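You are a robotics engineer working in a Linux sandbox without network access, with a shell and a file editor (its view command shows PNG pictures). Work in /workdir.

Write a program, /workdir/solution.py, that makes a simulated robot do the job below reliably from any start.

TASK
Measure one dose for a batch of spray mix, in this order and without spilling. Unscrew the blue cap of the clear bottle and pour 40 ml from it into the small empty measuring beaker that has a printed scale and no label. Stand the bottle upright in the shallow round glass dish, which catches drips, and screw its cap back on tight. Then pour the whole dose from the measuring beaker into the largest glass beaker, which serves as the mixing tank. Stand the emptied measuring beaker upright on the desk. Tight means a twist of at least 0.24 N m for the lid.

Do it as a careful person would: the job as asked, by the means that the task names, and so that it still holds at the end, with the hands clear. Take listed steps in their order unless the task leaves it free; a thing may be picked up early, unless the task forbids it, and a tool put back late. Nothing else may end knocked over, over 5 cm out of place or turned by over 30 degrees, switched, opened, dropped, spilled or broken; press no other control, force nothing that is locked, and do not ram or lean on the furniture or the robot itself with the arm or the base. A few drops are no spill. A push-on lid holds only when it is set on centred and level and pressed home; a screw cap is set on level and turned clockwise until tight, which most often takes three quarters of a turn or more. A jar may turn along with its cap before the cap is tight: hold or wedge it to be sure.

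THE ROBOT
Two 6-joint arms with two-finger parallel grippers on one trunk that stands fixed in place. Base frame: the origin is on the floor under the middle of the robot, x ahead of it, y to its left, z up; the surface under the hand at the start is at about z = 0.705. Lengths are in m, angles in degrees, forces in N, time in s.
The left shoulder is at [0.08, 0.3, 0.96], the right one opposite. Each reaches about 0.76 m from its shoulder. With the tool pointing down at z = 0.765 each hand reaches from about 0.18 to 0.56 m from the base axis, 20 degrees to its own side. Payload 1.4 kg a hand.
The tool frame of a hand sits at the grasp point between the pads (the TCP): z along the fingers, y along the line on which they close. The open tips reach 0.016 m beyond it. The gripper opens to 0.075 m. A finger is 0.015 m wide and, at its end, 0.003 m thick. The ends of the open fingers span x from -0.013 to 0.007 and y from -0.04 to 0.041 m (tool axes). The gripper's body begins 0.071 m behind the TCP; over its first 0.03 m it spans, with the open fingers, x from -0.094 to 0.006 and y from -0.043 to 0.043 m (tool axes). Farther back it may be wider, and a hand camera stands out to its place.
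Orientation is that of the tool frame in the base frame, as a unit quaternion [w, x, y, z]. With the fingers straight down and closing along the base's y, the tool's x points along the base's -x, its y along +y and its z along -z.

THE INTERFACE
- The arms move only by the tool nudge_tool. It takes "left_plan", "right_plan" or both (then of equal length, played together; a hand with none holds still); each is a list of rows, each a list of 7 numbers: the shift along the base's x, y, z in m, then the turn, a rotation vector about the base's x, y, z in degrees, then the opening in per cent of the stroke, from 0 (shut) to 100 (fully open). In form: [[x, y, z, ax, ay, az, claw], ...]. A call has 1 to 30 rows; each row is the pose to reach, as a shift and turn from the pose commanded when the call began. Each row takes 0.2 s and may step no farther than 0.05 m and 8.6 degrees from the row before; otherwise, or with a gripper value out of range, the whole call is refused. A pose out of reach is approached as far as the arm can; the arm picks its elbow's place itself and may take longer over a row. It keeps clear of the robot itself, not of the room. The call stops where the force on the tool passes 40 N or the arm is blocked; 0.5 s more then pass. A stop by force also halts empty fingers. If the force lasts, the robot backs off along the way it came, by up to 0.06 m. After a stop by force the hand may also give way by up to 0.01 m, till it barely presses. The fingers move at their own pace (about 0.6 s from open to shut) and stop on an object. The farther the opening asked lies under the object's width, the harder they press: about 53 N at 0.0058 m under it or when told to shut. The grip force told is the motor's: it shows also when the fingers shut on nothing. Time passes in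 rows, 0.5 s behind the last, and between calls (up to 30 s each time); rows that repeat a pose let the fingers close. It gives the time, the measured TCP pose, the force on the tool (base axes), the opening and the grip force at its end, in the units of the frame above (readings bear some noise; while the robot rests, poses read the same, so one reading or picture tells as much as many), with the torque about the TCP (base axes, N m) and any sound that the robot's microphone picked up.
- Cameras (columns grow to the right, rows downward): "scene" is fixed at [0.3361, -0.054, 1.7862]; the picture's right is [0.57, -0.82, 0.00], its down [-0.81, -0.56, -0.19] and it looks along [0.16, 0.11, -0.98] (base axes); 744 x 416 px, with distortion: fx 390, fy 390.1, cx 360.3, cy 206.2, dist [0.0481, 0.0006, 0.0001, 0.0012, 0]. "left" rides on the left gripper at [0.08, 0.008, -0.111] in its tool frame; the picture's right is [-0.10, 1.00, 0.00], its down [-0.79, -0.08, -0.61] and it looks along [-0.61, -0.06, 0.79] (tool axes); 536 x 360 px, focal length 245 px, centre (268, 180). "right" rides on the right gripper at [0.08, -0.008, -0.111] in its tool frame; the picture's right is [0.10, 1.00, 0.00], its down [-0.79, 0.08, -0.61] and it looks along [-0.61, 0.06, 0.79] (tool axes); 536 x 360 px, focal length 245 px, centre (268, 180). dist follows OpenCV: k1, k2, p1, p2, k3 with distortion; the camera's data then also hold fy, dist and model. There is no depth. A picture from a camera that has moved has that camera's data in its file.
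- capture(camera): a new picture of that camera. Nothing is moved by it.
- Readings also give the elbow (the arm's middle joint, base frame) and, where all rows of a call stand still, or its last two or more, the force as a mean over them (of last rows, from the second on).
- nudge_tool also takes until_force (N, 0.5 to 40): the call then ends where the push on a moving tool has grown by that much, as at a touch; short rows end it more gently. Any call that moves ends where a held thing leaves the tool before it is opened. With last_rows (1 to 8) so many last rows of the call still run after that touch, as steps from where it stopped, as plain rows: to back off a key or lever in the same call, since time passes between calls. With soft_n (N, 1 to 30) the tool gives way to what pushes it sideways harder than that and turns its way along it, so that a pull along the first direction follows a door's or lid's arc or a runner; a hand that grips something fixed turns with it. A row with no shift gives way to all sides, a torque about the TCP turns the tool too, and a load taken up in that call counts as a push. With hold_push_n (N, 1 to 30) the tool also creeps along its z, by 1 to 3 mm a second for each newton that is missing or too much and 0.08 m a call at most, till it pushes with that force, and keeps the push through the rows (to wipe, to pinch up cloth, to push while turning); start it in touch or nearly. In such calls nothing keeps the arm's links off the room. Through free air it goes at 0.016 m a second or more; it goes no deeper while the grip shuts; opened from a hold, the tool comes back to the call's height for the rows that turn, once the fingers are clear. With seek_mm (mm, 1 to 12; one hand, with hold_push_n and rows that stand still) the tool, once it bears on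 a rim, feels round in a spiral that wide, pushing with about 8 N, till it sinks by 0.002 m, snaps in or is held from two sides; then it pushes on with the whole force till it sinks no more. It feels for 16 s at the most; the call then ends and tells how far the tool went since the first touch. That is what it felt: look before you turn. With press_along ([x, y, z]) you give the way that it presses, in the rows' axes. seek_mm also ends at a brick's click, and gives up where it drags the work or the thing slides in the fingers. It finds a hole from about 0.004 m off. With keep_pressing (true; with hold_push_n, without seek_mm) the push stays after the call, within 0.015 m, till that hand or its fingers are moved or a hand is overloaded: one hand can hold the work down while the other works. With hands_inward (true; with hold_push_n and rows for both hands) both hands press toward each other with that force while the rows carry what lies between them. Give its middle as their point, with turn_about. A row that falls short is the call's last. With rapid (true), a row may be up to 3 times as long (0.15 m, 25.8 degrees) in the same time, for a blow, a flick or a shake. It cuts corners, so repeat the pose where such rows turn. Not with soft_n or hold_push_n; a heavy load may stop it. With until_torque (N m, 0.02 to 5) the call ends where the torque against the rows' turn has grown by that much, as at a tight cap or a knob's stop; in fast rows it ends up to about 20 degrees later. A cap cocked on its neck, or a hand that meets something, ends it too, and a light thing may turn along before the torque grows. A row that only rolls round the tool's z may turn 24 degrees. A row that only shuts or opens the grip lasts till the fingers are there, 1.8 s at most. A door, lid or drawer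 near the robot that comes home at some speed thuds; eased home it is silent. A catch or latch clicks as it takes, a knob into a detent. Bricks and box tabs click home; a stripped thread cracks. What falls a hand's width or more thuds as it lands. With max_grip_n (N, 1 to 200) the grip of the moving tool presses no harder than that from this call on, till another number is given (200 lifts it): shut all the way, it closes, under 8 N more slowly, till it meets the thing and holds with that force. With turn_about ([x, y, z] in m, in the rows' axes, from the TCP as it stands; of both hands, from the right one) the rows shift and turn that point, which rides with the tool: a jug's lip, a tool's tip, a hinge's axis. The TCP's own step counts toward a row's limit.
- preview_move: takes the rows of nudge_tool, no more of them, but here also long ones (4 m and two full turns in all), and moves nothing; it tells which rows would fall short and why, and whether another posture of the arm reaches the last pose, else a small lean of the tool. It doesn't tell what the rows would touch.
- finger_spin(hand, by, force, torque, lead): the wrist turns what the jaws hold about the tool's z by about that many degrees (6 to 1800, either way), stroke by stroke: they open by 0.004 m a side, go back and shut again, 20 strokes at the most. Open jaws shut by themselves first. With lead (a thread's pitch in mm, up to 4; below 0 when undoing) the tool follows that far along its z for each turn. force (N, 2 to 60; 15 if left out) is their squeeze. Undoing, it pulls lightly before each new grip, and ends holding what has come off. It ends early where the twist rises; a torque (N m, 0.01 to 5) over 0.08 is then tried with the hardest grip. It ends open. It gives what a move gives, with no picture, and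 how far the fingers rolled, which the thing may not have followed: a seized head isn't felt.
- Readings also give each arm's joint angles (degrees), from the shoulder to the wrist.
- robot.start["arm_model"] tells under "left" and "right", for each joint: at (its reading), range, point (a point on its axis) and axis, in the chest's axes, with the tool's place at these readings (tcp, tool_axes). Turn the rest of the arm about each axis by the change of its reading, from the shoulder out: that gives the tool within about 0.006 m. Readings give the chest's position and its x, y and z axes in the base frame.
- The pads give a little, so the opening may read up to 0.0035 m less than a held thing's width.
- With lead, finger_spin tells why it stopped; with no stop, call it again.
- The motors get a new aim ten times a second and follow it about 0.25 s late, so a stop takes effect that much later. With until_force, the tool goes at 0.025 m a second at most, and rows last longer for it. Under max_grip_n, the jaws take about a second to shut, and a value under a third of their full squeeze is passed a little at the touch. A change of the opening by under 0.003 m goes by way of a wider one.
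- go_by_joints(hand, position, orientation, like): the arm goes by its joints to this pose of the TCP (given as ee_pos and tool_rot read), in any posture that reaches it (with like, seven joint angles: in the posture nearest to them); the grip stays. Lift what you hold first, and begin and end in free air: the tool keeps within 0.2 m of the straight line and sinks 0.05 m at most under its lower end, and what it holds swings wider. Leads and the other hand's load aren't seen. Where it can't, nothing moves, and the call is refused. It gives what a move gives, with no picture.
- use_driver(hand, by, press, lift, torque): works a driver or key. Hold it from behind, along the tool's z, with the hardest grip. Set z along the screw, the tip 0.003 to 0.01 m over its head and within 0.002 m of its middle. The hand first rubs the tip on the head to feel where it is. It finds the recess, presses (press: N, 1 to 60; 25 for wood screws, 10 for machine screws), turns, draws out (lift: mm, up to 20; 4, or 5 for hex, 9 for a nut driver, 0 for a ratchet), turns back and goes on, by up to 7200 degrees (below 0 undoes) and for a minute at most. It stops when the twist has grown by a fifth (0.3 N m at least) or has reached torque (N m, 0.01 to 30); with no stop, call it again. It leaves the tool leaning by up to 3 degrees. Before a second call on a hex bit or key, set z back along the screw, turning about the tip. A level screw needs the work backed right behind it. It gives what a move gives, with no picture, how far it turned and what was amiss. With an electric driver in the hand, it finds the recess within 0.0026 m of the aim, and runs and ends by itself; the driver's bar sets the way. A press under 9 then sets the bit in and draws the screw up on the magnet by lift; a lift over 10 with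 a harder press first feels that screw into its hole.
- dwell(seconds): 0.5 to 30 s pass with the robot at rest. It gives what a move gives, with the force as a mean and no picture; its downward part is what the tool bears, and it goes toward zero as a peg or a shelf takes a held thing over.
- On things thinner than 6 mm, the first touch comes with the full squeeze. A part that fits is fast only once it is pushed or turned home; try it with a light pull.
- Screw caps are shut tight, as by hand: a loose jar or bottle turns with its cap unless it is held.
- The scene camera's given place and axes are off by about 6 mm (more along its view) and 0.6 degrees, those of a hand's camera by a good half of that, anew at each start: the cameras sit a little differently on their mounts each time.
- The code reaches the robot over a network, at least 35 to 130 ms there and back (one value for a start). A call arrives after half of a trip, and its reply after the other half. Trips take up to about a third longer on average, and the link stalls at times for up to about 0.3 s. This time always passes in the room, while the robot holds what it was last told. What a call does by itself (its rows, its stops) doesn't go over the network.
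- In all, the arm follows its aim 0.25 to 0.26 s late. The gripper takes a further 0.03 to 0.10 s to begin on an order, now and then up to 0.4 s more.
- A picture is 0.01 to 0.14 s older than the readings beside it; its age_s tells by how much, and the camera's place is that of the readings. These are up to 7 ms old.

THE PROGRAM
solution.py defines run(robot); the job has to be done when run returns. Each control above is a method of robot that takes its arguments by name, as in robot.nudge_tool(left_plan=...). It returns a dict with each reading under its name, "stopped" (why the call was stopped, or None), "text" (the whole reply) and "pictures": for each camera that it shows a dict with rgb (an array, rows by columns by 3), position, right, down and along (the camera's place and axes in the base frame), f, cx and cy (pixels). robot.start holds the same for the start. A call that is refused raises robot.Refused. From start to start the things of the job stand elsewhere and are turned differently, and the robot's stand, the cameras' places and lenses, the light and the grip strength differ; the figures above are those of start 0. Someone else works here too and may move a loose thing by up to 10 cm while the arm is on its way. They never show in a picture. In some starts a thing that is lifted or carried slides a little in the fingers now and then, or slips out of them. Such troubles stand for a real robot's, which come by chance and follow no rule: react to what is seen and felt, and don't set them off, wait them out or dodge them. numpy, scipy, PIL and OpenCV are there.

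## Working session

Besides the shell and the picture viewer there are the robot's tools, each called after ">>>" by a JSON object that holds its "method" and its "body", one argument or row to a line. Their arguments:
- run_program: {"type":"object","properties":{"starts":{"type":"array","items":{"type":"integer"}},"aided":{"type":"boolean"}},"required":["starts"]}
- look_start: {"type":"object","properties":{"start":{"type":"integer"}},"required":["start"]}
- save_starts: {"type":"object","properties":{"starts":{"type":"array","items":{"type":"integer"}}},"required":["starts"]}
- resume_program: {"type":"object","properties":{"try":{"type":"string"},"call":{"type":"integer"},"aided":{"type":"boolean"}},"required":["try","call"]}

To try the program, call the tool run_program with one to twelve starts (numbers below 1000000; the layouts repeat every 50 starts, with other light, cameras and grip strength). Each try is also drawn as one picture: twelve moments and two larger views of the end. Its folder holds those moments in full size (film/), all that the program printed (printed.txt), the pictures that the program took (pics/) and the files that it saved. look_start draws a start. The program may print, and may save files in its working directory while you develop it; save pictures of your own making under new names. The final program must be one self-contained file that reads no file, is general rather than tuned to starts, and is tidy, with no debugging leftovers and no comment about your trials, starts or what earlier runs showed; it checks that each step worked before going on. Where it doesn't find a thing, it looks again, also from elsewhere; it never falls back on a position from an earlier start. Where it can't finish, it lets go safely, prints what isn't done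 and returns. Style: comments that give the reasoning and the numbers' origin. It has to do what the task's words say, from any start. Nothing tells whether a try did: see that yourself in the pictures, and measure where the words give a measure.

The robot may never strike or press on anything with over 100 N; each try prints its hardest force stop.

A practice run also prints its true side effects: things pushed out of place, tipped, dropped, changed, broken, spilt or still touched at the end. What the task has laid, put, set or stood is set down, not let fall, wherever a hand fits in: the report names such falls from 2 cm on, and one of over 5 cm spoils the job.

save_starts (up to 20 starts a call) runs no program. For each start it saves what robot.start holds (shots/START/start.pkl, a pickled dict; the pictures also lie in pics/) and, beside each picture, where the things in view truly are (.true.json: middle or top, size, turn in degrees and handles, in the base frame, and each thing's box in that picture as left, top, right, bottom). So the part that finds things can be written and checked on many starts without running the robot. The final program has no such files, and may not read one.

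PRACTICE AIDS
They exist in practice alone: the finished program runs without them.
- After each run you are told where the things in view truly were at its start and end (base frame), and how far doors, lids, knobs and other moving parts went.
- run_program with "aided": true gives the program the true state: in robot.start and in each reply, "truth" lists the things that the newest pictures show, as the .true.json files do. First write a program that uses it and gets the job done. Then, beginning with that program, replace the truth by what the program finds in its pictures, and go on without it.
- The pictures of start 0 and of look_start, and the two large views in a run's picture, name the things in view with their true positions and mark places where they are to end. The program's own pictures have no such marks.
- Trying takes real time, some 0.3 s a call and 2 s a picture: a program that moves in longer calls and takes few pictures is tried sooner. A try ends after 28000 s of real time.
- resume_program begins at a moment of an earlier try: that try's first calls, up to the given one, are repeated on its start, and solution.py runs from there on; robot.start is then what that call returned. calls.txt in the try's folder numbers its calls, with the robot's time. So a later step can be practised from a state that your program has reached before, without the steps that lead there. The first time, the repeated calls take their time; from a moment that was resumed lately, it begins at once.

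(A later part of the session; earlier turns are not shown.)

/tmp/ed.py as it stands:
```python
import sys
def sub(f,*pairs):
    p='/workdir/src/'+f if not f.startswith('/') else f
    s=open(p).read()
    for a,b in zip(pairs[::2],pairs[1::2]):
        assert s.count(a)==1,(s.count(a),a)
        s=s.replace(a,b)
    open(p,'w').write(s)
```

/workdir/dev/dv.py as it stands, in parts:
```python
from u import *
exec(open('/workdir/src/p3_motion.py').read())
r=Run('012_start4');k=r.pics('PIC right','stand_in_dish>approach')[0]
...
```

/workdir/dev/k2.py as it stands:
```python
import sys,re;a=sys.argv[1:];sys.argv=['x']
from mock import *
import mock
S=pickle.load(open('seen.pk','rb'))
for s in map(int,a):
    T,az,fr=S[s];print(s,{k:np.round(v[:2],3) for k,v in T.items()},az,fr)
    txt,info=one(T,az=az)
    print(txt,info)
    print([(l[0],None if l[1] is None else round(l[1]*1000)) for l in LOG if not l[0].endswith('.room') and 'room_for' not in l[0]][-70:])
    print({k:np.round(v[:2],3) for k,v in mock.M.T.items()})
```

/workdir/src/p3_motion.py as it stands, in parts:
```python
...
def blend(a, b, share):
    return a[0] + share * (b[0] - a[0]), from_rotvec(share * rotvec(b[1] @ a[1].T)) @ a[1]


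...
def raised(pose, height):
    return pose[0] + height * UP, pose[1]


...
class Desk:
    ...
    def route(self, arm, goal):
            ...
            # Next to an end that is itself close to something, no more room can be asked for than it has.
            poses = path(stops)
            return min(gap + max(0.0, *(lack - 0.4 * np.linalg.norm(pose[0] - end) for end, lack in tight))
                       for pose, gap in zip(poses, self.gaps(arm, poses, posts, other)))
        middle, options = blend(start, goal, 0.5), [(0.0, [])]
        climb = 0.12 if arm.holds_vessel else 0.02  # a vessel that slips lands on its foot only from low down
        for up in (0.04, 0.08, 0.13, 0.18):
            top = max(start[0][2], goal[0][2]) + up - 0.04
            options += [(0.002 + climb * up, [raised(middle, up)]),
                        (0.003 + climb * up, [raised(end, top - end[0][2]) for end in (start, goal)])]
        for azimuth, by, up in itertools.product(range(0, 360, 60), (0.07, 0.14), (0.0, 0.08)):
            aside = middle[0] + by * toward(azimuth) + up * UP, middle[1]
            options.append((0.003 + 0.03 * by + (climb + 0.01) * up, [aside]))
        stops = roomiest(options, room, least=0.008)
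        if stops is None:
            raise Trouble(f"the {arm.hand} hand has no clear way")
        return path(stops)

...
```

```bash
cd /workdir; cat > /tmp/e1.py <<'E'
from ed import sub
sub('src/p3_motion.py','''            options += [(0.002 + climb * up, [raised(middle, up)]),
                        (0.003 + climb * up, [raised(end, top - end[0][2]) for end in (start, goal)])]
''','''            options.append((0.002 + climb * up, [raised(middle, up)]))
            for dislike, shares in ((0.003, (0.0, 1.0)), (0.006, (0.0, 0.75)), (0.006, (0.25, 1.0))):
                corners = [blend(start, goal, share) for share in shares]
                options.append((dislike + climb * up, [raised(corner, top - corner[0][2]) for corner in corners]))
''')
E
PYTHONPATH=/tmp python /tmp/e1.py; cd dev; time python k2.py 44 94 | cut -c1-400; cat mk.sh; cat wrap.py | head -80
```

```text
44 {'bottle': array([ 0.674, -0.35 ]), 'dish': array([ 0.759, -0.183]), 'tank': array([ 0.412, -0.017]), 'beaker': array([ 0.621, -0.124])} 45 0.20177669529663705
While trying to pour 40 ml into the measuring beaker: the right hand has no clear way While trying to pour 40 ml into the measuring beaker: the right hand has no clear way While trying to pour 40 ml into the measuring beaker: the right hand has no clear way While trying to pour 40 ml into the measuring beaker: the right hand has no clear way While trying to pour 40 ml into the measuring beaker: th
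[('find_station', 9), ('plan_beaker_grip', 35), ('plan_emptying', 18), ('plan_emptying', 61), ('plan_beaker_grip', 35), ('plan_emptying', 18), ('plan_emptying', 62), ('fetch_beaker', 15), ('plan_beaker_grip', None), ('plan_beaker_grip', 35), ('plan_emptying', 18), ('plan_emptying', 62), ('plan_beaker_grip', 35), ('plan_emptying', 18), ('plan_emptying', 62), ('choose_beaker_arm', 23), ('plan_beaker
{'bottle': array([ 0.48, -0.12]), 'dish': array([ 0.598, -0.21 ]), 'tank': array([ 0.412, -0.017]), 'beaker': array([0.26, 0.2 ])}
94 {'bottle': array([ 0.678, -0.329]), 'dish': array([ 0.763, -0.163]), 'tank': array([0.413, 0.005]), 'beaker': array([ 0.622, -0.105])} 45 0.21677669529663707
39.9 ml.   dv0.34 t405 c267 p78 cpu38 spare5 W(0.52,-0.02) drag0.28 plan_pour:4 find_station:10 plan_beaker_grip:8 plan_emptying:18 fetch_beaker:13 route:11 fetch_dish:7
[('plan_beaker_grip', 35), ('plan_emptying', 18), ('plan_emptying', 73), ('choose_beaker_arm', 23), ('plan_beaker_grip', 35), ('route', 35), ('plan_beaker_grip', 35), ('route', 30), ('withdraw', 44), ('withdraw', 48), ('route', 41), ('plan_pour', 13), ('find_station', 11), ('plan_beaker_grip', 26), ('plan_emptying', 18), ('plan_emptying', 73), ('plan_beaker_grip', 35), ('plan_emptying', 18), ('pla
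{'bottle': array([ 0.763, -0.163]), 'dish': array([ 0.763, -0.163]), 'tank': array([0.413, 0.005]), 'beaker': array([0.24, 0.2 ])}
#!/bin/bash
# mk.sh [folder call] : dev build;  extra patches in dev/extra.py
cd /workdir
cat src/p1_*.py src/p2_*.py src/p3_*.py src/p3b_*.py src/p4_*.py > solution.py
[ -n "$1" ] && echo "REPLAY = ('$1', $2)" >> solution.py
[ -f dev/extra.py ] && cat dev/extra.py >> solution.py
cat dev/wrap.py >> solution.py
python -c "compile(open('solution.py').read(),'s','exec')"


# ---- development wrapper
import sys as _sys, pickle as _pickle
REPLAY = globals().get("REPLAY")
_N = {"working methanol bottle": "B", "lid": "L", "one hundred millilitre beaker": "b", "petri dish": "D", "large beaker": "T"}
def _f(v, k=1000): return "(" + ",".join("%.0f" % (k * x) for x in v) + ")"
def _g(v): return "None" if v is None else "(" + ",".join("%.1f" % (1000 * x) for x in v) + ")"
class Dev:
    def __init__(s, robot, replay=None):
        s.robot, s.k, s.old, s.last, s.T, s.t = robot, 0, [], {}, {}, 0
        s.Refused = getattr(robot, "Refused", RuntimeError)
        s.start = getattr(robot, "start", None)
        if replay:
            with open("/workdir/runs/%s/rec.pkl" % replay[0], "rb") as f:
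                s.start = _pickle.load(f)
                while len(s.old) < replay[1]:
                    try: s.old.append(_pickle.load(f))
                    except EOFError: break
        s.f = open("rec.pkl" if robot is not None else "/dev/null", "wb")
        s.out = open("log.txt" if robot is not None else "/workdir/dev/replay.txt", "w")
        s.views = open("views.pkl" if robot is not None else "/workdir/runs/%s/views.pkl" % replay[0], "wb")
        _pickle.dump(s.start, s.f)
    def log(s, *a):
        print(*a, file=s.out, flush=True)
    def chain(s):
        f, names = _sys._getframe(2), []
        while f:
            n = f.f_code.co_name
            if n not in ("run", "<module>", "play", "follow", "call", "<lambda>", "look", "<listcomp>", "wrapped", "attempt", "works", "<genexpr>") and "self" in f.f_locals and type(f.f_locals["self"]).__name__ in ("Job", "Arm", "Desk", "Pour"): names.append(n)
            f = f.f_back
        return ">".join(names[::-1])
    def __getattr__(s, name):
        def call(**kw):
            if s.k < len(s.old):
                n, _, r = s.old[s.k]
                assert n == name, ("replay differs", s.k, n, name)
            elif s.robot is None:
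                raise SystemExit("end of replay")
            else:
                r = getattr(s.robot, name)(**kw)
            s.k += 1
            _pickle.dump((name, kw, r), s.f); s.f.flush()
            s.t = r.get("time", s.t)
            line = "%d t%.0f %s " % (s.k, s.t, s.chain())
            if name == "capture": line += "PIC " + kw["camera"]
            for h in ("left", "right"):
                if h + "_plan" in kw:
                    rows = kw[h + "_plan"]
                    line += "%s%d d%s r%s c%.0f ->%s F%s M%s o%.1f " % (h[0].upper(), len(rows), _f(rows[-1][:3]), _f(rows[-1][3:6], 1), rows[-1][6], _f(r[h + "_ee_pos"]), _f(r[h + "_ft_force"], 1), _f(r[h + "_torque"], 100), 1000 * r[h + "_opening"])
            line += " ".join("%s=%s" % kv for kv in kw.items() if not kv[0].endswith("_plan") and kv[0] != "camera")
            if r.get("stopped"): line += " STOP:" + str(r["stopped"])
            extra = [l for l in r["text"].split("\n") if l.strip() and not l.startswith(("time", "left_", "right_", "chest", "left joints", "right joints", "taken"))]
            if extra: line += " TXT:" + " ".join(extra)[:200]
            for t in r.get("truth") or []:
                k = _N.get(t["name"])
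                if k:
                    s.T[k] = t
                    v = np.r_[1000 * np.array(t["centre"]), t.get("tilt", 0) or 0, (t.get("yaw", 0) or 0) / 3]
                    if k not in s.last or np.abs(v - s.last[k]).max() > 1.01:
                        s.last[k] = v; line += " |%s%s t%.0f y%.0f" % (k, _f(v[:3], 1), v[3], 3 * v[4])
            s.log(line)
            return r
        return call
def _spy(owner, name, show):
    inner = owner[name] if isinstance(owner, dict) else getattr(owner, name)
    def wrapped(*a, **kw):
        out = inner(*a, **kw)
        try: DEV.log("    %s %s" % (name, show(out, *a, **kw)))
        except Exception as e: DEV.log("    %s ?%r" % (name, e))
        return out
    if isinstance(owner, dict): owner[name] = wrapped
    else: setattr(owner, name, wrapped)
_spy(globals(), "fit_ring", lambda o, v, near, *a, **k: "near%s -> %s" % (_g(near), _g(o[0])) + ("" if o[0] is None else " ax" + _f(o[1], 57)))
_spy(globals(), "fit_cap", lambda o, v, near, *a, **k: "near%s -> %s" % (_g(near), _g(o)))
_spy(globals(), "cap_from_side", lambda o, v, near, *a, **k: "near%s -> %s" % (_g(near), _g(o)))
_spy(Lines, "find", lambda o, s, name, near, r: "%s near%s r%.2f -> %.2f %s axis%s" % (name, _f(near), r, o[0], _g(o[1]), _f(o[2][:2], 57)))
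_spy(Lines, "bottle_axis", lambda o, *a: _f(o[:2], 57))
_spy(Gauge, "volume", lambda o, g: "%s " % (o and round(o, 1)))
_spy(Gauge, "__init__", lambda o, g, *a: "q%.2f" % g.rim_edge[2].mean())Traceback (most recent call last):
  File "/tmp/e1.py", line 2, in <module>
    sub('src/p3_motion.py','''            options += [(0.002 + climb * up, [raised(middle, up)]),
    ~~~^^^^^^^^^^^^^^^^^^^^^^^^^^^^^^^^^^^^^^^^^^^^^^^^^^^^^^^^^^^^^^^^^^^^^^^^^^^^^^^^^^^^^^^^^^
                            (0.003 + climb * up, [raised(end, top - end[0][2]) for end in (start, goal)])]
                            ^^^^^^^^^^^^^^^^^^^^^^^^^^^^^^^^^^^^^^^^^^^^^^^^^^^^^^^^^^^^^^^^^^^^^^^^^^^^^^
    ...<3 lines>...
                    options.append((dislike + climb * up, [raised(corner, top - corner[0][2]) for corner in corners]))
                    ^^^^^^^^^^^^^^^^^^^^^^^^^^^^^^^^^^^^^^^^^^^^^^^^^^^^^^^^^^^^^^^^^^^^^^^^^^^^^^^^^^^^^^^^^^^^^^^^^^
    ''')
    ^^^^
  File "/tmp/ed.py", line 4, in sub
    s=open(p).read()
      ~~~~^^^
FileNotFoundError: [Errno 2] No such file or directory: '/workdir/src/src/p3_motion.py'

real	1m23.776s
user	1m23.244s
sys	0m0.072s
```

```bash
cd /workdir; cat /tmp/ed.py; sed -i "s#src/p3_motion#p3_motion#" /tmp/e1.py; PYTHONPATH=/tmp python /tmp/e1.py; cd dev; time python k2.py 44 | cut -c1-400; nproc
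```

```text
import sys
def sub(f,*pairs):
    p='/workdir/src/'+f if not f.startswith('/') else f
    s=open(p).read()
    for a,b in zip(pairs[::2],pairs[1::2]):
        assert s.count(a)==1,(s.count(a),a)
        s=s.replace(a,b)
    open(p,'w').write(s)
44 {'bottle': array([ 0.674, -0.35 ]), 'dish': array([ 0.759, -0.183]), 'tank': array([ 0.412, -0.017]), 'beaker': array([ 0.621, -0.124])} 45 0.20177669529663705
39.9 ml.   dv0.33 t404 c267 p78 cpu45 spare8 W(0.52,-0.04) drag0.28 plan_pour:4 find_station:8 plan_beaker_grip:10 plan_emptying:18 fetch_beaker:15 route:12 fetch_dish:11
[('plan_beaker_grip', 35), ('plan_emptying', 18), ('plan_emptying', 62), ('choose_beaker_arm', 23), ('plan_beaker_grip', 35), ('route', 37), ('plan_beaker_grip', 35), ('route', 33), ('withdraw', 41), ('withdraw', 42), ('route', 37), ('plan_pour', 15), ('find_station', 9), ('plan_beaker_grip', 35), ('plan_emptying', 18), ('plan_emptying', 73), ('plan_beaker_grip', 35), ('plan_emptying', 18), ('plan
{'bottle': array([ 0.759, -0.183]), 'dish': array([ 0.759, -0.183]), 'tank': array([ 0.412, -0.017]), 'beaker': array([0.26, 0.2 ])}
2
real	0m45.667s
user	0m45.642s
sys	0m0.042s
```

```bash
cd /workdir; ls dev/extra.py 2>/dev/null; dev/mk.sh; cp -r src src_bak13
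```

```text
(no output)
```

>>> {"method": "run_program", "body": {
  "starts": [44,144,194,244,294,344],
  "aided": true
}}

```text
start 44: the program ran to its end; ended at 349 s after 251 calls; force stops 0; side effects: petri dish was pushed out of place; picture: runs/029_start44/film.png
truly, at the start (base frame, m): working methanol bottle middle [0.671, -0.349, 0.771], turned -46.0 degrees; one hundred millilitre beaker middle [0.615, -0.12, 0.741], turned -45.0 degrees; petri dish middle [0.753, -0.179, 0.712], turned -25.0 degrees; large beaker middle [0.406, -0.01, 0.768], turned 4.0 degrees; preparation desk middle [0.548, 0.301, 0.354], turned -45.0 degrees; solvent beaker middle [0.361, 0.389, 0.741], turned -45.0 degrees; white bench wipe middle [0.513, 0.255, 0.708], its own corners [[0.413, 0.252, 0.708], [0.514, 0.159, 0.71], [0.61, 0.257, 0.708], [0.509, 0.35, 0.71]], 100% lying open; lid middle [0.671, -0.349, 0.833], turned -46.0 degrees; red-capped sample vial middle [0.601, 0.134, 0.725], turned -65.0 degrees; sample vial middle [0.629, 0.163, 0.725], turned -27.0 degrees; sample vial middle [0.643, 0.148, 0.725], turned -40.0 degrees; green-capped standard vial middle [0.629, 0.106, 0.725], turned -56.0 degrees; solvent dispenser middle [0.649, 0.466, 0.835], turned -45.0 degrees; sample vial middle [0.658, 0.134, 0.725], turned -53.0 degrees; dispenser plunger middle [0.672, 0.488, 1.007], slid to -0.0 (shut 0.0, open 0.028); vial rack of the day middle [0.665, 0.099, 0.714], turned -45.0 degrees
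truly, at the end (base frame, m): working methanol bottle middle [0.32, 0.197, 0.771], turned 85.0 degrees; one hundred millilitre beaker middle [0.231, 0.201, 0.741], turned 31.0 degrees; petri dish middle [0.613, -0.203, 0.712], turned -26.0 degrees; large beaker middle [0.406, -0.01, 0.768], turned 4.0 degrees; preparation desk middle [0.548, 0.301, 0.354], turned -45.0 degrees; lid middle [0.317, 0.299, 0.713], turned 25.0 degrees; solvent beaker middle [0.361, 0.389, 0.741], turned -45.0 degrees; white bench wipe middle [0.513, 0.255, 0.708], its own corners [[0.413, 0.252, 0.708], [0.514, 0.159, 0.71], [0.61, 0.257, 0.708], [0.509, 0.35, 0.71]], 100% lying open; headspace vial middle [0.269, 0.535, 0.747], turned -62.0 degrees; blank headspace vial middle [0.218, 0.535, 0.747], turned -62.0 degrees; headspace vial middle [0.243, 0.56, 0.747], turned -49.0 degrees; crimped oil vial middle [0.192, 0.56, 0.747], turned -59.0 degrees; headspace rack middle [0.205, 0.573, 0.722], turned -45.0 degrees; uncrimped soil vial middle [0.167, 0.585, 0.746], turned -53.0 degrees; red-capped sample vial middle [0.601, 0.134, 0.725], turned -65.0 degrees; sample vial middle [0.629, 0.163, 0.725], turned -27.0 degrees
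truly, parts that move: dispenser plunger slides from 0 (shut) to 28 (open) mm: -0 at the start, -0 to -0 on the way, -0 at the end
While trying to pour 40 ml into the measuring beaker: the liquid's surface does not show
While trying to pour 40 ml into the measuring beaker: the right hand has no clear way
While trying to pour 40 ml into the measuring beaker: the right hand has no clear way
While trying to pour 40 ml into the measuring beaker: the right hand has no clear way
While trying to pour 40 ml into the measuring beaker: the right hand has no clear way
Not done: pour 40 ml into the measuring beaker; stand the bottle in the dish; screw the cap on tight; slide the dish back to its place; push a far dish back to its place; pour the dose into the tank; stand the measuring beaker on the desk.

start 144: the program ran to its end; ended at 658 s after 544 calls; force stops 0; side effects: none; picture: runs/029_start144/film.png
truly, at the start (base frame, m): working methanol bottle middle [0.671, -0.349, 0.771], turned -46.0 degrees; one hundred millilitre beaker middle [0.615, -0.12, 0.741], turned -45.0 degrees; petri dish middle [0.753, -0.179, 0.712], turned -25.0 degrees; large beaker middle [0.406, -0.01, 0.768], turned 4.0 degrees; preparation desk middle [0.548, 0.301, 0.354], turned -45.0 degrees; solvent beaker middle [0.361, 0.389, 0.741], turned -45.0 degrees; white bench wipe middle [0.513, 0.255, 0.708], its own corners [[0.413, 0.252, 0.708], [0.514, 0.159, 0.71], [0.61, 0.257, 0.708], [0.509, 0.35, 0.71]], 100% lying open; lid middle [0.671, -0.349, 0.833], turned -46.0 degrees; headspace vial middle [0.269, 0.535, 0.747], turned -62.0 degrees; red-capped sample vial middle [0.601, 0.134, 0.725], turned -65.0 degrees; sample vial middle [0.629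, 0.163, 0.725], turned -27.0 degrees; crimper jaw middle [0.467, 0.608, 0.838], slid to -0.0 (shut 0.0, open 0.027); blank headspace vial middle [0.218, 0.535, 0.747], turned -62.0 degrees; sample vial middle [0.643, 0.148, 0.725], turned -40.0 degrees; headspace vial middle [0.243, 0.56, 0.747], turned -49.0 degrees; green-capped standard vial middle [0.629, 0.106, 0.725], turned -56.0 degrees
truly, at the end (base frame, m): working methanol bottle middle [0.752, -0.176, 0.775], turned 26.0 degrees; one hundred millilitre beaker middle [0.254, 0.192, 0.741], turned -2.0 degrees; petri dish middle [0.745, -0.174, 0.712], turned -18.0 degrees; large beaker middle [0.406, -0.01, 0.768], turned 4.0 degrees; preparation desk middle [0.548, 0.301, 0.354], turned -45.0 degrees; blank headspace vial middle [0.218, 0.535, 0.747], turned -62.0 degrees; headspace vial middle [0.269, 0.535, 0.747], turned -62.0 degrees; crimped oil vial middle [0.192, 0.56, 0.747], turned -59.0 degrees; solvent beaker middle [0.361, 0.389, 0.741], turned -45.0 degrees; headspace rack middle [0.205, 0.573, 0.722], turned -45.0 degrees; crimper jaw middle [0.467, 0.608, 0.838], slid to -0.0 (shut 0.0, open 0.027); block temperature dial middle [0.277, 0.701, 0.752], turned to 0.0 degrees (shut 0.0, open 120.0); crimper lever middle [0.523, 0.624, 1.029], turned to -0.0 degrees (shut 0.0, open 60.0); white bench wipe middle [0.513, 0.255, 0.708], its own corners [[0.413, 0.252, 0.708], [0.514, 0.159, 0.71], [0.61, 0.257, 0.708], [0.509, 0.35, 0.71]], 100% lying open; bench crimper middle [0.502, 0.643, 0.81], turned -45.0 degrees
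truly, parts that move: crimper jaw slides from 0 (shut) to 27 (open) mm: -0 at the start, -0 to -0 on the way, -0 at the end; crimper lever turns from 0 (shut) to 60 (open) degrees: -0 at the start, -0 to -0 on the way, -0 at the end; block temperature dial turns from 0 (shut) to 120 (open) degrees: 0 at the start, 0 to 0 on the way, 0 at the end
While trying to get the measuring beaker within reach: the right arm was stopped: stopped in row 1 (right hand): the arm was blocked; the commanded pose is now the measured one
While trying to get the measuring beaker within reach: the right arm was stopped: stopped in row 1 (right hand): the arm was blocked; the commanded pose is now the measured one
While trying to get the measuring beaker within reach: the right arm was stopped: stopped in row 1 (right hand): the arm was blocked; the commanded pose is now the measured one
The measuring beaker holds 39.3 ml.
While trying to screw the cap on tight: the left hand does not come to rest round the cap
While trying to screw the cap on tight: the left arm was stopped: stopped in row 2 (left hand): the arm was blocked (hand on the other arm); the commanded pose is now the measured one
The job is done.

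start 194: the program ran to its end; ended at 539 s after 391 calls; force stops 0; side effects: none; picture: runs/029_start194/film.png
truly, at the start (base frame, m): working methanol bottle middle [0.671, -0.349, 0.771], turned -46.0 degrees; one hundred millilitre beaker middle [0.615, -0.12, 0.741], turned -45.0 degrees; petri dish middle [0.753, -0.179, 0.712], turned -25.0 degrees; large beaker middle [0.406, -0.01, 0.768], turned 4.0 degrees; preparation desk middle [0.548, 0.301, 0.354], turned -45.0 degrees; solvent beaker middle [0.361, 0.389, 0.741], turned -45.0 degrees; white bench wipe middle [0.513, 0.255, 0.708], its own corners [[0.413, 0.252, 0.708], [0.514, 0.159, 0.71], [0.61, 0.257, 0.708], [0.509, 0.35, 0.71]], 100% lying open; lid middle [0.671, -0.349, 0.833], turned -46.0 degrees; red-capped sample vial middle [0.601, 0.134, 0.725], turned -65.0 degrees; sample vial middle [0.629, 0.163, 0.725], turned -27.0 degrees; crimper jaw middle [0.467, 0.608, 0.838], slid to -0.0 (shut 0.0, open 0.027); sample vial middle [0.643, 0.148, 0.725], turned -40.0 degrees; green-capped standard vial middle [0.629, 0.106, 0.725], turned -56.0 degrees; solvent dispenser middle [0.649, 0.466, 0.835], turned -45.0 degrees; sample vial middle [0.658, 0.134, 0.725], turned -53.0 degrees; dispenser plunger middle [0.672, 0.488, 1.007], slid to -0.0 (shut 0.0, open 0.028)
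truly, at the end (base frame, m): working methanol bottle middle [0.754, -0.178, 0.775], turned 27.0 degrees; one hundred millilitre beaker middle [0.268, 0.187, 0.741], turned 13.0 degrees; petri dish middle [0.749, -0.174, 0.712], turned -22.0 degrees; large beaker middle [0.406, -0.01, 0.768], turned 4.0 degrees; preparation desk middle [0.548, 0.301, 0.354], turned -45.0 degrees; blank headspace vial middle [0.218, 0.535, 0.747], turned -62.0 degrees; headspace vial middle [0.269, 0.535, 0.747], turned -62.0 degrees; solvent beaker middle [0.361, 0.389, 0.741], turned -45.0 degrees; headspace rack middle [0.205, 0.573, 0.722], turned -45.0 degrees; crimper jaw middle [0.467, 0.608, 0.838], slid to -0.0 (shut 0.0, open 0.027); white bench wipe middle [0.513, 0.255, 0.708], its own corners [[0.413, 0.252, 0.708], [0.514, 0.159, 0.71], [0.61, 0.257, 0.708], [0.509, 0.35, 0.71]], 100% lying open; bench crimper middle [0.502, 0.643, 0.81], turned -45.0 degrees
truly, parts that move: crimper jaw slides from 0 (shut) to 27 (open) mm: -0 at the start, -0 to -0 on the way, -0 at the end; dispenser plunger slides from 0 (shut) to 28 (open) mm: -0 at the start, -0 to -0 on the way, -0 at the end; timer min key slides from 0 (shut) to 2 (open) mm: -0 at the start, -0 to -0 on the way, -0 at the end
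The measuring beaker holds 38.7 ml.
The job is done.

start 244: the program ran to its end; ended at 492 s after 400 calls; force stops 0; side effects: petri dish was pushed out of place; picture: runs/029_start244/film.png
truly, at the start (base frame, m): working methanol bottle middle [0.671, -0.349, 0.771], turned -46.0 degrees; one hundred millilitre beaker middle [0.615, -0.12, 0.741], turned -45.0 degrees; petri dish middle [0.753, -0.179, 0.712], turned -25.0 degrees; large beaker middle [0.406, -0.01, 0.768], turned 4.0 degrees; preparation desk middle [0.548, 0.301, 0.354], turned -45.0 degrees; solvent beaker middle [0.361, 0.389, 0.741], turned -45.0 degrees; white bench wipe middle [0.513, 0.255, 0.708], its own corners [[0.413, 0.252, 0.708], [0.514, 0.159, 0.71], [0.61, 0.257, 0.708], [0.509, 0.35, 0.71]], 100% lying open; lid middle [0.671, -0.349, 0.833], turned -46.0 degrees; headspace vial middle [0.269, 0.535, 0.747], turned -62.0 degrees; red-capped sample vial middle [0.601, 0.134, 0.725], turned -65.0 degrees; crimper jaw middle [0.467, 0.608, 0.838], slid to -0.0 (shut 0.0, open 0.027); sample vial middle [0.629, 0.163, 0.725], turned -27.0 degrees; blank headspace vial middle [0.218, 0.535, 0.747], turned -62.0 degrees; sample vial middle [0.643, 0.148, 0.725], turned -40.0 degrees; solvent dispenser middle [0.649, 0.466, 0.835], turned -45.0 degrees; green-capped standard vial middle [0.629, 0.106, 0.725], turned -56.0 degrees
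truly, at the end (base frame, m): working methanol bottle middle [0.485, -0.099, 0.771], turned 47.0 degrees; one hundred millilitre beaker middle [0.214, 0.186, 0.741], turned 18.0 degrees; petri dish middle [0.62, -0.202, 0.712], turned -30.0 degrees; large beaker middle [0.406, -0.01, 0.768], turned 4.0 degrees; preparation desk middle [0.548, 0.301, 0.354], turned -45.0 degrees; lid middle [0.316, 0.295, 0.713], turned 139.0 degrees; solvent beaker middle [0.361, 0.389, 0.741], turned -45.0 degrees; crimped oil vial middle [0.192, 0.56, 0.747], turned -59.0 degrees; headspace rack middle [0.205, 0.573, 0.722], turned -45.0 degrees; uncrimped soil vial middle [0.167, 0.585, 0.746], turned -53.0 degrees; white bench wipe middle [0.513, 0.255, 0.708], its own corners [[0.413, 0.252, 0.708], [0.514, 0.159, 0.71], [0.61, 0.257, 0.708], [0.509, 0.35, 0.71]], 100% lying open; white-capped blank vial middle [0.658, 0.078, 0.725], turned -29.0 degrees; green-capped standard vial middle [0.629, 0.106, 0.725], turned -56.0 degrees; red-capped sample vial middle [0.601, 0.134, 0.725], turned -65.0 degrees; headspace vial middle [0.192, 0.611, 0.747], turned -23.0 degrees; vial rack of the day middle [0.665, 0.099, 0.714], turned -45.0 degrees
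truly, parts that move: crimper jaw slides from 0 (shut) to 27 (open) mm: -0 at the start, -0 to -0 on the way, -0 at the end; crimper lever turns from 0 (shut) to 60 (open) degrees: -0 at the start, -0 to -0 on the way, -0 at the end
While trying to pour 40 ml into the measuring beaker: the liquid's surface does not show
While trying to pour 40 ml into the measuring beaker: the liquid's surface does not show
While trying to pour 40 ml into the measuring beaker: the liquid's surface does not show
While trying to pour 40 ml into the measuring beaker: the liquid's surface does not show
While trying to pour 40 ml into the measuring beaker: the measuring beaker is no longer where it was
Not done: pour 40 ml into the measuring beaker; stand the bottle in the dish; screw the cap on tight; slide the dish back to its place; push a far dish back to its place; pour the dose into the tank; stand the measuring beaker on the desk.

start 294: the program ran to its end; ended at 332 s after 239 calls; force stops 0; side effects: petri dish was pushed out of place; picture: runs/029_start294/film.png
truly, at the start (base frame, m): working methanol bottle middle [0.671, -0.349, 0.771], turned -46.0 degrees; one hundred millilitre beaker middle [0.615, -0.12, 0.741], turned -45.0 degrees; petri dish middle [0.753, -0.179, 0.712], turned -25.0 degrees; large beaker middle [0.406, -0.01, 0.768], turned 4.0 degrees; preparation desk middle [0.548, 0.301, 0.354], turned -45.0 degrees; solvent beaker middle [0.361, 0.389, 0.741], turned -45.0 degrees; white bench wipe middle [0.513, 0.255, 0.708], its own corners [[0.413, 0.252, 0.708], [0.514, 0.159, 0.71], [0.61, 0.257, 0.708], [0.509, 0.35, 0.71]], 100% lying open; lid middle [0.671, -0.349, 0.833], turned -46.0 degrees; red-capped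 sample vial middle [0.601, 0.134, 0.725], turned -65.0 degrees; sample vial middle [0.629, 0.163, 0.725], turned -27.0 degrees; sample vial middle [0.643, 0.148, 0.725], turned -40.0 degrees; solvent dispenser middle [0.649, 0.466, 0.835], turned -45.0 degrees; green-capped standard vial middle [0.629, 0.106, 0.725], turned -56.0 degrees; sample vial middle [0.658, 0.134, 0.725], turned -53.0 degrees; dispenser plunger middle [0.672, 0.488, 1.007], slid to -0.0 (shut 0.0, open 0.028); vial rack of the day middle [0.665, 0.099, 0.714], turned -45.0 degrees
truly, at the end (base frame, m): working methanol bottle middle [0.481, -0.114, 0.771], turned 75.0 degrees; one hundred millilitre beaker middle [0.285, 0.196, 0.741], turned 16.0 degrees; petri dish middle [0.59, -0.196, 0.712], turned -28.0 degrees; large beaker middle [0.406, -0.01, 0.768], turned 4.0 degrees; preparation desk middle [0.548, 0.301, 0.354], turned -45.0 degrees; lid middle [0.294, 0.086, 0.713], turned 6.0 degrees; white bench wipe middle [0.513, 0.255, 0.708], its own corners [[0.413, 0.252, 0.708], [0.514, 0.159, 0.71], [0.61, 0.257, 0.708], [0.509, 0.35, 0.71]], 100% lying open; solvent beaker middle [0.361, 0.389, 0.741], turned -45.0 degrees; red-capped sample vial middle [0.601, 0.134, 0.725], turned -65.0 degrees; white-capped blank vial middle [0.658, 0.078, 0.725], turned -29.0 degrees; green-capped standard vial middle [0.629, 0.106, 0.725], turned -56.0 degrees; vial rack of the day middle [0.665, 0.099, 0.714], turned -45.0 degrees; sample vial middle [0.629, 0.163, 0.725], turned -27.0 degrees; sample vial middle [0.7, 0.092, 0.725], turned -25.0 degrees; sample vial middle [0.686, 0.106, 0.725], turned -62.0 degrees; sample vial middle [0.728, 0.064, 0.725], turned -51.0 degrees
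truly, parts that move: dispenser plunger slides from 0 (shut) to 28 (open) mm: -0 at the start, -0 to -0 on the way, -0 at the end
The measuring beaker holds 41.1 ml.
While trying to stand the bottle in the dish: the right hand has no clear way
While trying to stand the bottle in the dish: the right hand has no clear way
While trying to stand the bottle in the dish: the right hand has no clear way
While trying to stand the bottle in the dish: the right hand has no clear way
While trying to stand the bottle in the dish: the right hand has no clear way
Not done: stand the bottle in the dish; screw the cap on tight; slide the dish back to its place; push a far dish back to its place; pour the dose into the tank; stand the measuring beaker on the desk.

start 344: the program ran to its end; ended at 583 s after 459 calls; force stops 0; side effects: none; picture: runs/029_start344/film.png
truly, at the start (base frame, m): working methanol bottle middle [0.671, -0.349, 0.771], turned -46.0 degrees; one hundred millilitre beaker middle [0.615, -0.12, 0.741], turned -45.0 degrees; petri dish middle [0.753, -0.179, 0.712], turned -25.0 degrees; large beaker middle [0.406, -0.01, 0.768], turned 4.0 degrees; preparation desk middle [0.548, 0.301, 0.354], turned -45.0 degrees; solvent beaker middle [0.361, 0.389, 0.741], turned -45.0 degrees; white bench wipe middle [0.513, 0.255, 0.708], its own corners [[0.413, 0.252, 0.708], [0.514, 0.159, 0.71], [0.61, 0.257, 0.708], [0.509, 0.35, 0.71]], 100% lying open; lid middle [0.671, -0.349, 0.833], turned -46.0 degrees; red-capped sample vial middle [0.601, 0.134, 0.725], turned -65.0 degrees; sample vial middle [0.629, 0.163, 0.725], turned -27.0 degrees; sample vial middle [0.643, 0.148, 0.725], turned -40.0 degrees; solvent dispenser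 middle [0.649, 0.466, 0.835], turned -45.0 degrees; green-capped standard vial middle [0.629, 0.106, 0.725], turned -56.0 degrees; sample vial middle [0.658, 0.134, 0.725], turned -53.0 degrees; vial rack of the day middle [0.665, 0.099, 0.714], turned -45.0 degrees; white-capped blank vial middle [0.658, 0.078, 0.725], turned -29.0 degrees
truly, at the end (base frame, m): working methanol bottle middle [0.746, -0.172, 0.775], turned 29.0 degrees; one hundred millilitre beaker middle [0.236, 0.205, 0.741], turned 30.0 degrees; petri dish middle [0.749, -0.173, 0.712], turned -36.0 degrees; large beaker middle [0.406, -0.01, 0.768], turned 4.0 degrees; preparation desk middle [0.548, 0.301, 0.354], turned -45.0 degrees; solvent beaker middle [0.361, 0.389, 0.741], turned -45.0 degrees; white bench wipe middle [0.513, 0.255, 0.708], its own corners [[0.413, 0.252, 0.708], [0.514, 0.159, 0.71], [0.61, 0.257, 0.708], [0.509, 0.35, 0.71]], 100% lying open; red-capped sample vial middle [0.601, 0.134, 0.725], turned -65.0 degrees; sample vial middle [0.629, 0.163, 0.725], turned -27.0 degrees
truly, parts that move: timer min key slides from 0 (shut) to 2 (open) mm: -0 at the start, -0 to -0 on the way, -0 at the end; timer start key slides from 0 (shut) to 2 (open) mm: -0 at the start, -0 to -0 on the way, -0 at the end
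The measuring beaker holds 40.2 ml.
While trying to pour the dose into the tank: the left hand shut to 0.000 m, not on the beaker
While trying to pour the dose into the tank: the left hand shut to 0.000 m, not on the beaker
While trying to pour the dose into the tank: the left hand shut to 0.000 m, not on the beaker
While trying to pour the dose into the tank: the left hand shut to 0.000 m, not on the beaker
While trying to pour the dose into the tank: the left hand shut to 0.000 m, not on the beaker
Not done: pour the dose into the tank; stand the measuring beaker on the desk.
```

```bash
cd /workdir; cat dev/lg.sh; grep -n "take_beaker" runs/029_start344/log.txt | tail -60 | cut -c1-200 | head -5; awk '/empty_beaker/{f=1} f' runs/029_start344/log.txt | cut -c1-220 | head -70
```

```text
#!/bin/bash
# lg.sh run from to [width]: compact log between first match of from and first later match of to
awk -v a="$2" -v b="$3" '$0~a{f=1} f&&$0~b&&n++>0{exit} f' /workdir/runs/$1/log.txt | grep -v " PIC \(left\|right\)$" | sed -E 's/^([0-9]+ t[0-9]+ )[a-z_]+>/\1/; s/ near\([^)]*\)//; s/ TXT:(.{0,70})[^|]*/ TXT:\1/' | awk '/^    /{sub(/^ +/,""); printf " {%s}",$0;next} {printf "\n%s",$0}' | cut -c1-${4:-230}; echo
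542:378 t478 empty_beaker>take_beaker>settle L9 d(-4,-62,-59) r(-3,-3,-4) c100 ->(236,268,810) F(-1,2,-0) M(4,9,-6) o74.8  TXT:left hand out of reach, approached as far as the arm can: row 1 (row 1: t
543:379 t478 empty_beaker>take_beaker>settle L9 d(-4,-62,-59) r(-3,-3,-4) c100 ->(236,268,810) F(0,3,-0) M(9,5,-4) o74.8  TXT:left hand out of reach, approached as far as the arm can: row 1 (row 1: th
544:380 t482 empty_beaker>take_beaker>shut_on L1 d(0,0,0) r(0,0,0) c0 ->(235,267,810) F(-1,-1,1) M(9,-6,-6) o0.0 max_grip_n=30
545:381 t483 empty_beaker>take_beaker>shut_on>open L1 d(0,0,0) r(0,0,0) c100 ->(235,267,810) F(-1,-1,1) M(5,1,-2) o75.0 
553:388 t492 empty_beaker>take_beaker>clear_view>travel L16 d(-45,133,120) r(22,56,100) c100 ->(194,400,928) F(4,0,2) M(-2,-3,3) o75.0 
369 t466 empty_beaker>take_beaker>glance>scene PIC scene
370 t471 empty_beaker>take_beaker>approach>travel L17 d(34,-142,-130) r(-23,-58,-103) c100 ->(237,270,812) F(3,3,-1) M(7,7,-4) o74.8  TXT:left hand out of reach, approached as far as the arm can: row 16 (row 16: the arm 
371 t472 empty_beaker>take_beaker>approach>settle L2 d(-9,-12,-1) r(-3,-5,-4) c100 ->(237,270,812) F(2,1,1) M(6,7,2) o74.8  TXT:left hand out of reach, approached as far as the arm can: row 1 (row 1: the arm would meet t
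372 t473 empty_beaker>take_beaker>approach>wait L3 d(0,0,0) r(0,0,0) c100 ->(237,270,812) F(1,-1,-1) M(5,5,0) o74.8 
373 t473 empty_beaker>take_beaker>approach PIC left
    find beaker with dose near(239,202,705) r0.03 -> 0.50 (228.5,208.5,704.8) axis(2,-0)
374 t474 empty_beaker>take_beaker>settle L5 d(-7,-50,-31) r(-3,-3,-4) c100 ->(236,268,810) F(1,2,-1) M(6,8,-4) o74.8  TXT:left hand out of reach, approached as far as the arm can: row 1 (row 1: the arm would meet the rob
375 t475 empty_beaker>take_beaker>settle L5 d(-5,-48,-29) r(-3,-3,-4) c100 ->(235,268,810) F(1,2,-1) M(7,-1,-2) o74.8  TXT:left hand out of reach, approached as far as the arm can: row 1 (row 1: the arm would meet the ro
376 t475 empty_beaker>take_beaker PIC left
    find beaker with dose near(233,208,705) r0.01 -> 0.51 (231.7,209.0,705.1) axis(-0,0)
377 t477 empty_beaker>take_beaker>settle L9 d(-4,-62,-59) r(-3,-3,-4) c100 ->(236,268,810) F(-0,2,-1) M(7,4,-3) o74.8  TXT:left hand out of reach, approached as far as the arm can: row 1 (row 1: the arm would meet the ro
378 t478 empty_beaker>take_beaker>settle L9 d(-4,-62,-59) r(-3,-3,-4) c100 ->(236,268,810) F(-1,2,-0) M(4,9,-6) o74.8  TXT:left hand out of reach, approached as far as the arm can: row 1 (row 1: the arm would meet the ro
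379 t478 empty_beaker>take_beaker>settle L9 d(-4,-62,-59) r(-3,-3,-4) c100 ->(236,268,810) F(0,3,-0) M(9,5,-4) o74.8  TXT:left hand out of reach, approached as far as the arm can: row 1 (row 1: the arm would meet the rob
380 t482 empty_beaker>take_beaker>shut_on L1 d(0,0,0) r(0,0,0) c0 ->(235,267,810) F(-1,-1,1) M(9,-6,-6) o0.0 max_grip_n=30
381 t483 empty_beaker>take_beaker>shut_on>open L1 d(0,0,0) r(0,0,0) c100 ->(235,267,810) F(-1,-1,1) M(5,1,-2) o75.0 
    TROUBLE While trying to pour the dose into the tank: the left hand shut to 0.000 m, not on the beaker
382 t484 draw_back>open L1 d(0,0,0) r(0,0,0) c100 ->(235,267,810) F(-1,-2,1) M(9,0,0) o75.0 
383 t485 draw_back>withdraw>settle L4 d(0,0,25) r(0,0,0) c100 ->(235,267,810) F(-2,0,1) M(6,-1,-1) o75.0  TXT:left hand out of reach, approached as far as the arm can: row 1 (row 1: the arm would meet the robot's body; s
384 t485 draw_back>withdraw>settle L4 d(0,0,25) r(0,0,0) c100 ->(235,267,810) F(-2,-2,2) M(11,0,-3) o75.0  TXT:left hand out of reach, approached as far as the arm can: row 1 (row 1: the arm would meet the robot's body; 
385 t486 draw_back>withdraw>settle L2 d(-5,19,25) r(0,0,0) c100 ->(235,267,810) F(-2,-1,1) M(5,2,-1) o75.0  TXT:left hand out of reach, approached as far as the arm can: row 1 (row 1: the arm would meet the robot's body;
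386 t487 draw_back>withdraw>settle L2 d(-5,19,25) r(0,0,0) c100 ->(235,267,810) F(-1,-1,2) M(6,-2,-3) o75.0  TXT:left hand out of reach, approached as far as the arm can: row 1 (row 1: the arm would meet the robot's body
387 t488 draw_back>open R1 d(0,0,0) r(0,0,0) c100 ->(188,-404,938) F(2,-0,1) M(-4,-1,-4) o75.0 
388 t492 empty_beaker>take_beaker>clear_view>travel L16 d(-45,133,120) r(22,56,100) c100 ->(194,400,928) F(4,0,2) M(-2,-3,3) o75.0 
389 t492 empty_beaker>take_beaker>glance>scene PIC scene
390 t496 empty_beaker>take_beaker>approach>travel L17 d(34,-142,-117) r(-24,-59,-103) c100 ->(235,270,821) F(0,1,2) M(0,9,0) o75.0  TXT:left hand out of reach, approached as far as the arm can: row 16 (row 16: the arm wo
391 t496 empty_beaker>take_beaker>approach>settle L2 d(-7,-12,-10) r(-3,-5,-5) c100 ->(235,270,821) F(-1,1,2) M(4,8,-2) o75.0  TXT:left hand out of reach, approached as far as the arm can: row 1 (row 1: the arm would mee
392 t498 empty_beaker>take_beaker>approach>wait L3 d(0,0,0) r(0,0,0) c100 ->(235,270,821) F(0,1,2) M(4,7,-2) o75.0 
393 t498 empty_beaker>take_beaker>approach PIC left
    find beaker with dose near(239,202,705) r0.03 -> 0.53 (231.0,210.4,705.7) axis(-1,-0)
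394 t499 empty_beaker>take_beaker>settle L6 d(-7,-48,-39) r(-3,-5,-5) c100 ->(235,270,820) F(0,1,1) M(2,10,-2) o75.0  TXT:left hand out of reach, approached as far as the arm can: row 1 (row 1: the arm would meet the rob
395 t500 empty_beaker>take_beaker>settle L6 d(-8,-48,-38) r(-3,-5,-5) c100 ->(235,270,820) F(0,-0,3) M(3,7,-2) o75.0  TXT:left hand out of reach, approached as far as the arm can: row 1 (row 1: the arm would meet the rob
396 t500 empty_beaker>take_beaker PIC left
    find beaker with dose near(230,210,706) r0.01 -> 0.53 (230.1,210.1,706.2) axis(-0,0)
397 t502 empty_beaker>take_beaker>settle L9 d(-5,-62,-68) r(-3,-5,-5) c100 ->(235,270,820) F(0,1,2) M(4,3,-2) o75.0  TXT:left hand out of reach, approached as far as the arm can: row 1 (row 1: the arm would meet the robo
398 t502 empty_beaker>take_beaker>settle L9 d(-5,-62,-68) r(-3,-5,-5) c100 ->(235,270,820) F(-1,1,2) M(5,8,-2) o75.0  TXT:left hand out of reach, approached as far as the arm can: row 1 (row 1: the arm would meet the rob
399 t503 empty_beaker>take_beaker>settle L9 d(-5,-62,-68) r(-3,-5,-5) c100 ->(235,270,820) F(0,1,2) M(5,9,-4) o75.0  TXT:left hand out of reach, approached as far as the arm can: row 1 (row 1: the arm would meet the robo
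400 t507 empty_beaker>take_beaker>shut_on L1 d(0,0,0) r(0,0,0) c0 ->(233,268,820) F(1,-1,1) M(4,0,0) o0.0 max_grip_n=30
401 t508 empty_beaker>take_beaker>shut_on>open L1 d(0,0,0) r(0,0,0) c100 ->(233,268,820) F(-2,-2,1) M(8,1,2) o74.9 
    TROUBLE While trying to pour the dose into the tank: the left hand shut to 0.000 m, not on the beaker
402 t509 draw_back>open L1 d(0,0,0) r(0,0,0) c100 ->(233,268,820) F(-1,-2,1) M(6,4,-3) o74.9 
403 t510 draw_back>withdraw>settle L4 d(0,0,25) r(0,0,0) c100 ->(231,267,841) F(0,-0,-2) M(6,-2,-2) o74.9 
404 t511 draw_back>withdraw>settle L1 d(-2,21,3) r(0,-1,-0) c100 ->(232,286,848) F(-2,-4,-0) M(-4,-3,5) o74.9 
405 t511 draw_back>open R1 d(0,0,0) r(0,0,0) c100 ->(187,-403,938) F(3,-1,1) M(-2,2,-4) o75.0 
406 t515 empty_beaker>take_beaker>clear_view>travel L16 d(-42,114,82) r(24,55,99) c100 ->(193,403,930) F(1,1,-0) M(-3,-7,-2) o74.9 
407 t515 empty_beaker>take_beaker>glance>scene PIC scene
408 t520 empty_beaker>take_beaker>approach>travel L17 d(35,-145,-119) r(-24,-60,-103) c100 ->(236,271,820) F(2,1,2) M(6,8,0) o74.9  TXT:left hand out of reach, approached as far as the arm can: row 16 (row 16: the arm wo
409 t520 empty_beaker>take_beaker>approach>settle L2 d(-8,-12,-10) r(-4,-5,-5) c100 ->(235,271,820) F(0,0,1) M(3,5,-3) o74.9  TXT:left hand out of reach, approached as far as the arm can: row 1 (row 1: the arm would meet
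410 t521 empty_beaker>take_beaker>approach>wait L3 d(0,0,0) r(0,0,0) c100 ->(235,271,820) F(0,-1,1) M(5,7,1) o74.9 
411 t521 empty_beaker>take_beaker>approach PIC left
    find beaker with dose near(239,202,705) r0.03 -> 0.54 (231.1,206.1,705.0) axis(0,-0)
412 t523 empty_beaker>take_beaker>settle L6 d(-6,-53,-39) r(-4,-4,-5) c100 ->(235,270,820) F(1,1,2) M(9,8,-2) o74.9  TXT:left hand out of reach, approached as far as the arm can: row 1 (row 1: the arm would meet the robo
413 t524 empty_beaker>take_beaker>settle L6 d(-5,-53,-39) r(-4,-4,-5) c100 ->(235,270,820) F(-0,-0,1) M(5,5,-3) o74.9  TXT:left hand out of reach, approached as far as the arm can: row 1 (row 1: the arm would meet the ro
414 t524 empty_beaker>take_beaker PIC left
    find beaker with dose near(232,206,705) r0.01 -> 0.54 (231.1,210.6,706.3) axis(-0,0)
415 t525 empty_beaker>take_beaker>settle L9 d(-4,-63,-68) r(-3,-4,-5) c100 ->(235,270,820) F(-1,-4,2) M(14,5,2) o74.9  TXT:left hand out of reach, approached as far as the arm can: row 1 (row 1: the arm would meet the ro
416 t526 empty_beaker>take_beaker>settle L9 d(-3,-62,-67) r(-3,-4,-5) c100 ->(234,270,820) F(-0,-2,1) M(5,5,1) o74.9  TXT:left hand out of reach, approached as far as the arm can: row 1 (row 1: the arm would meet the rob
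417 t527 empty_beaker>take_beaker>settle L9 d(-3,-62,-67) r(-3,-4,-5) c100 ->(234,270,820) F(-1,-2,1) M(7,5,6) o74.9  TXT:left hand out of reach, approached as far as the arm can: row 1 (row 1: the arm would meet the rob
418 t530 empty_beaker>take_beaker>shut_on L1 d(0,0,0) r(0,0,0) c0 ->(234,269,819) F(1,-1,1) M(7,3,-1) o0.0 max_grip_n=30
419 t531 empty_beaker>take_beaker>shut_on>open L1 d(0,0,0) r(0,0,0) c100 ->(234,269,819) F(0,-1,0) M(7,3,1) o75.1 
    TROUBLE While trying to pour the dose into the tank: the left hand shut to 0.000 m, not on the beaker
420 t532 draw_back>open L1 d(0,0,0) r(0,0,0) c100 ->(234,269,819) F(0,-0,1) M(8,8,1) o75.1 
421 t534 draw_back>withdraw>settle L4 d(0,0,25) r(0,0,0) c100 ->(231,267,842) F(-0,1,-4) M(10,-3,-6) o75.1 
422 t534 draw_back>withdraw>settle L1 d(-2,21,2) r(0,-1,-0) c100 ->(232,287,846) F(-2,-6,-0) M(-7,0,8) o75.1 
423 t535 draw_back>open R1 d(0,0,0) r(0,0,0) c100 ->(187,-403,938) F(2,-1,0) M(0,1,-7) o75.0 
424 t539 empty_beaker>take_beaker>clear_view>travel L16 d(-42,113,84) r(23,55,99) c100 ->(194,404,930) F(6,3,2) M(-11,-2,-6) o75.1 
425 t539 empty_beaker>take_beaker>glance>scene PIC scene
426 t543 empty_beaker>take_beaker>approach>travel L17 d(34,-146,-119) r(-24,-60,-102) c100 ->(235,270,821) F(2,2,-1) M(6,8,0) o75.1  TXT:left hand out of reach, approached as far as the arm can: row 16 (row 16: the arm w
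427 t544 empty_beaker>take_beaker>approach>settle L2 d(-7,-12,-10) r(-3,-5,-5) c100 ->(234,270,821) F(0,-0,1) M(5,1,0) o75.1  TXT:left hand out of reach, approached as far as the arm can: row 1 (row 1: the arm would meet
428 t545 empty_beaker>take_beaker>approach>wait L3 d(0,0,0) r(0,0,0) c100 ->(234,270,821) F(1,0,1) M(6,9,4) o75.1 
429 t545 empty_beaker>take_beaker>approach PIC left
```

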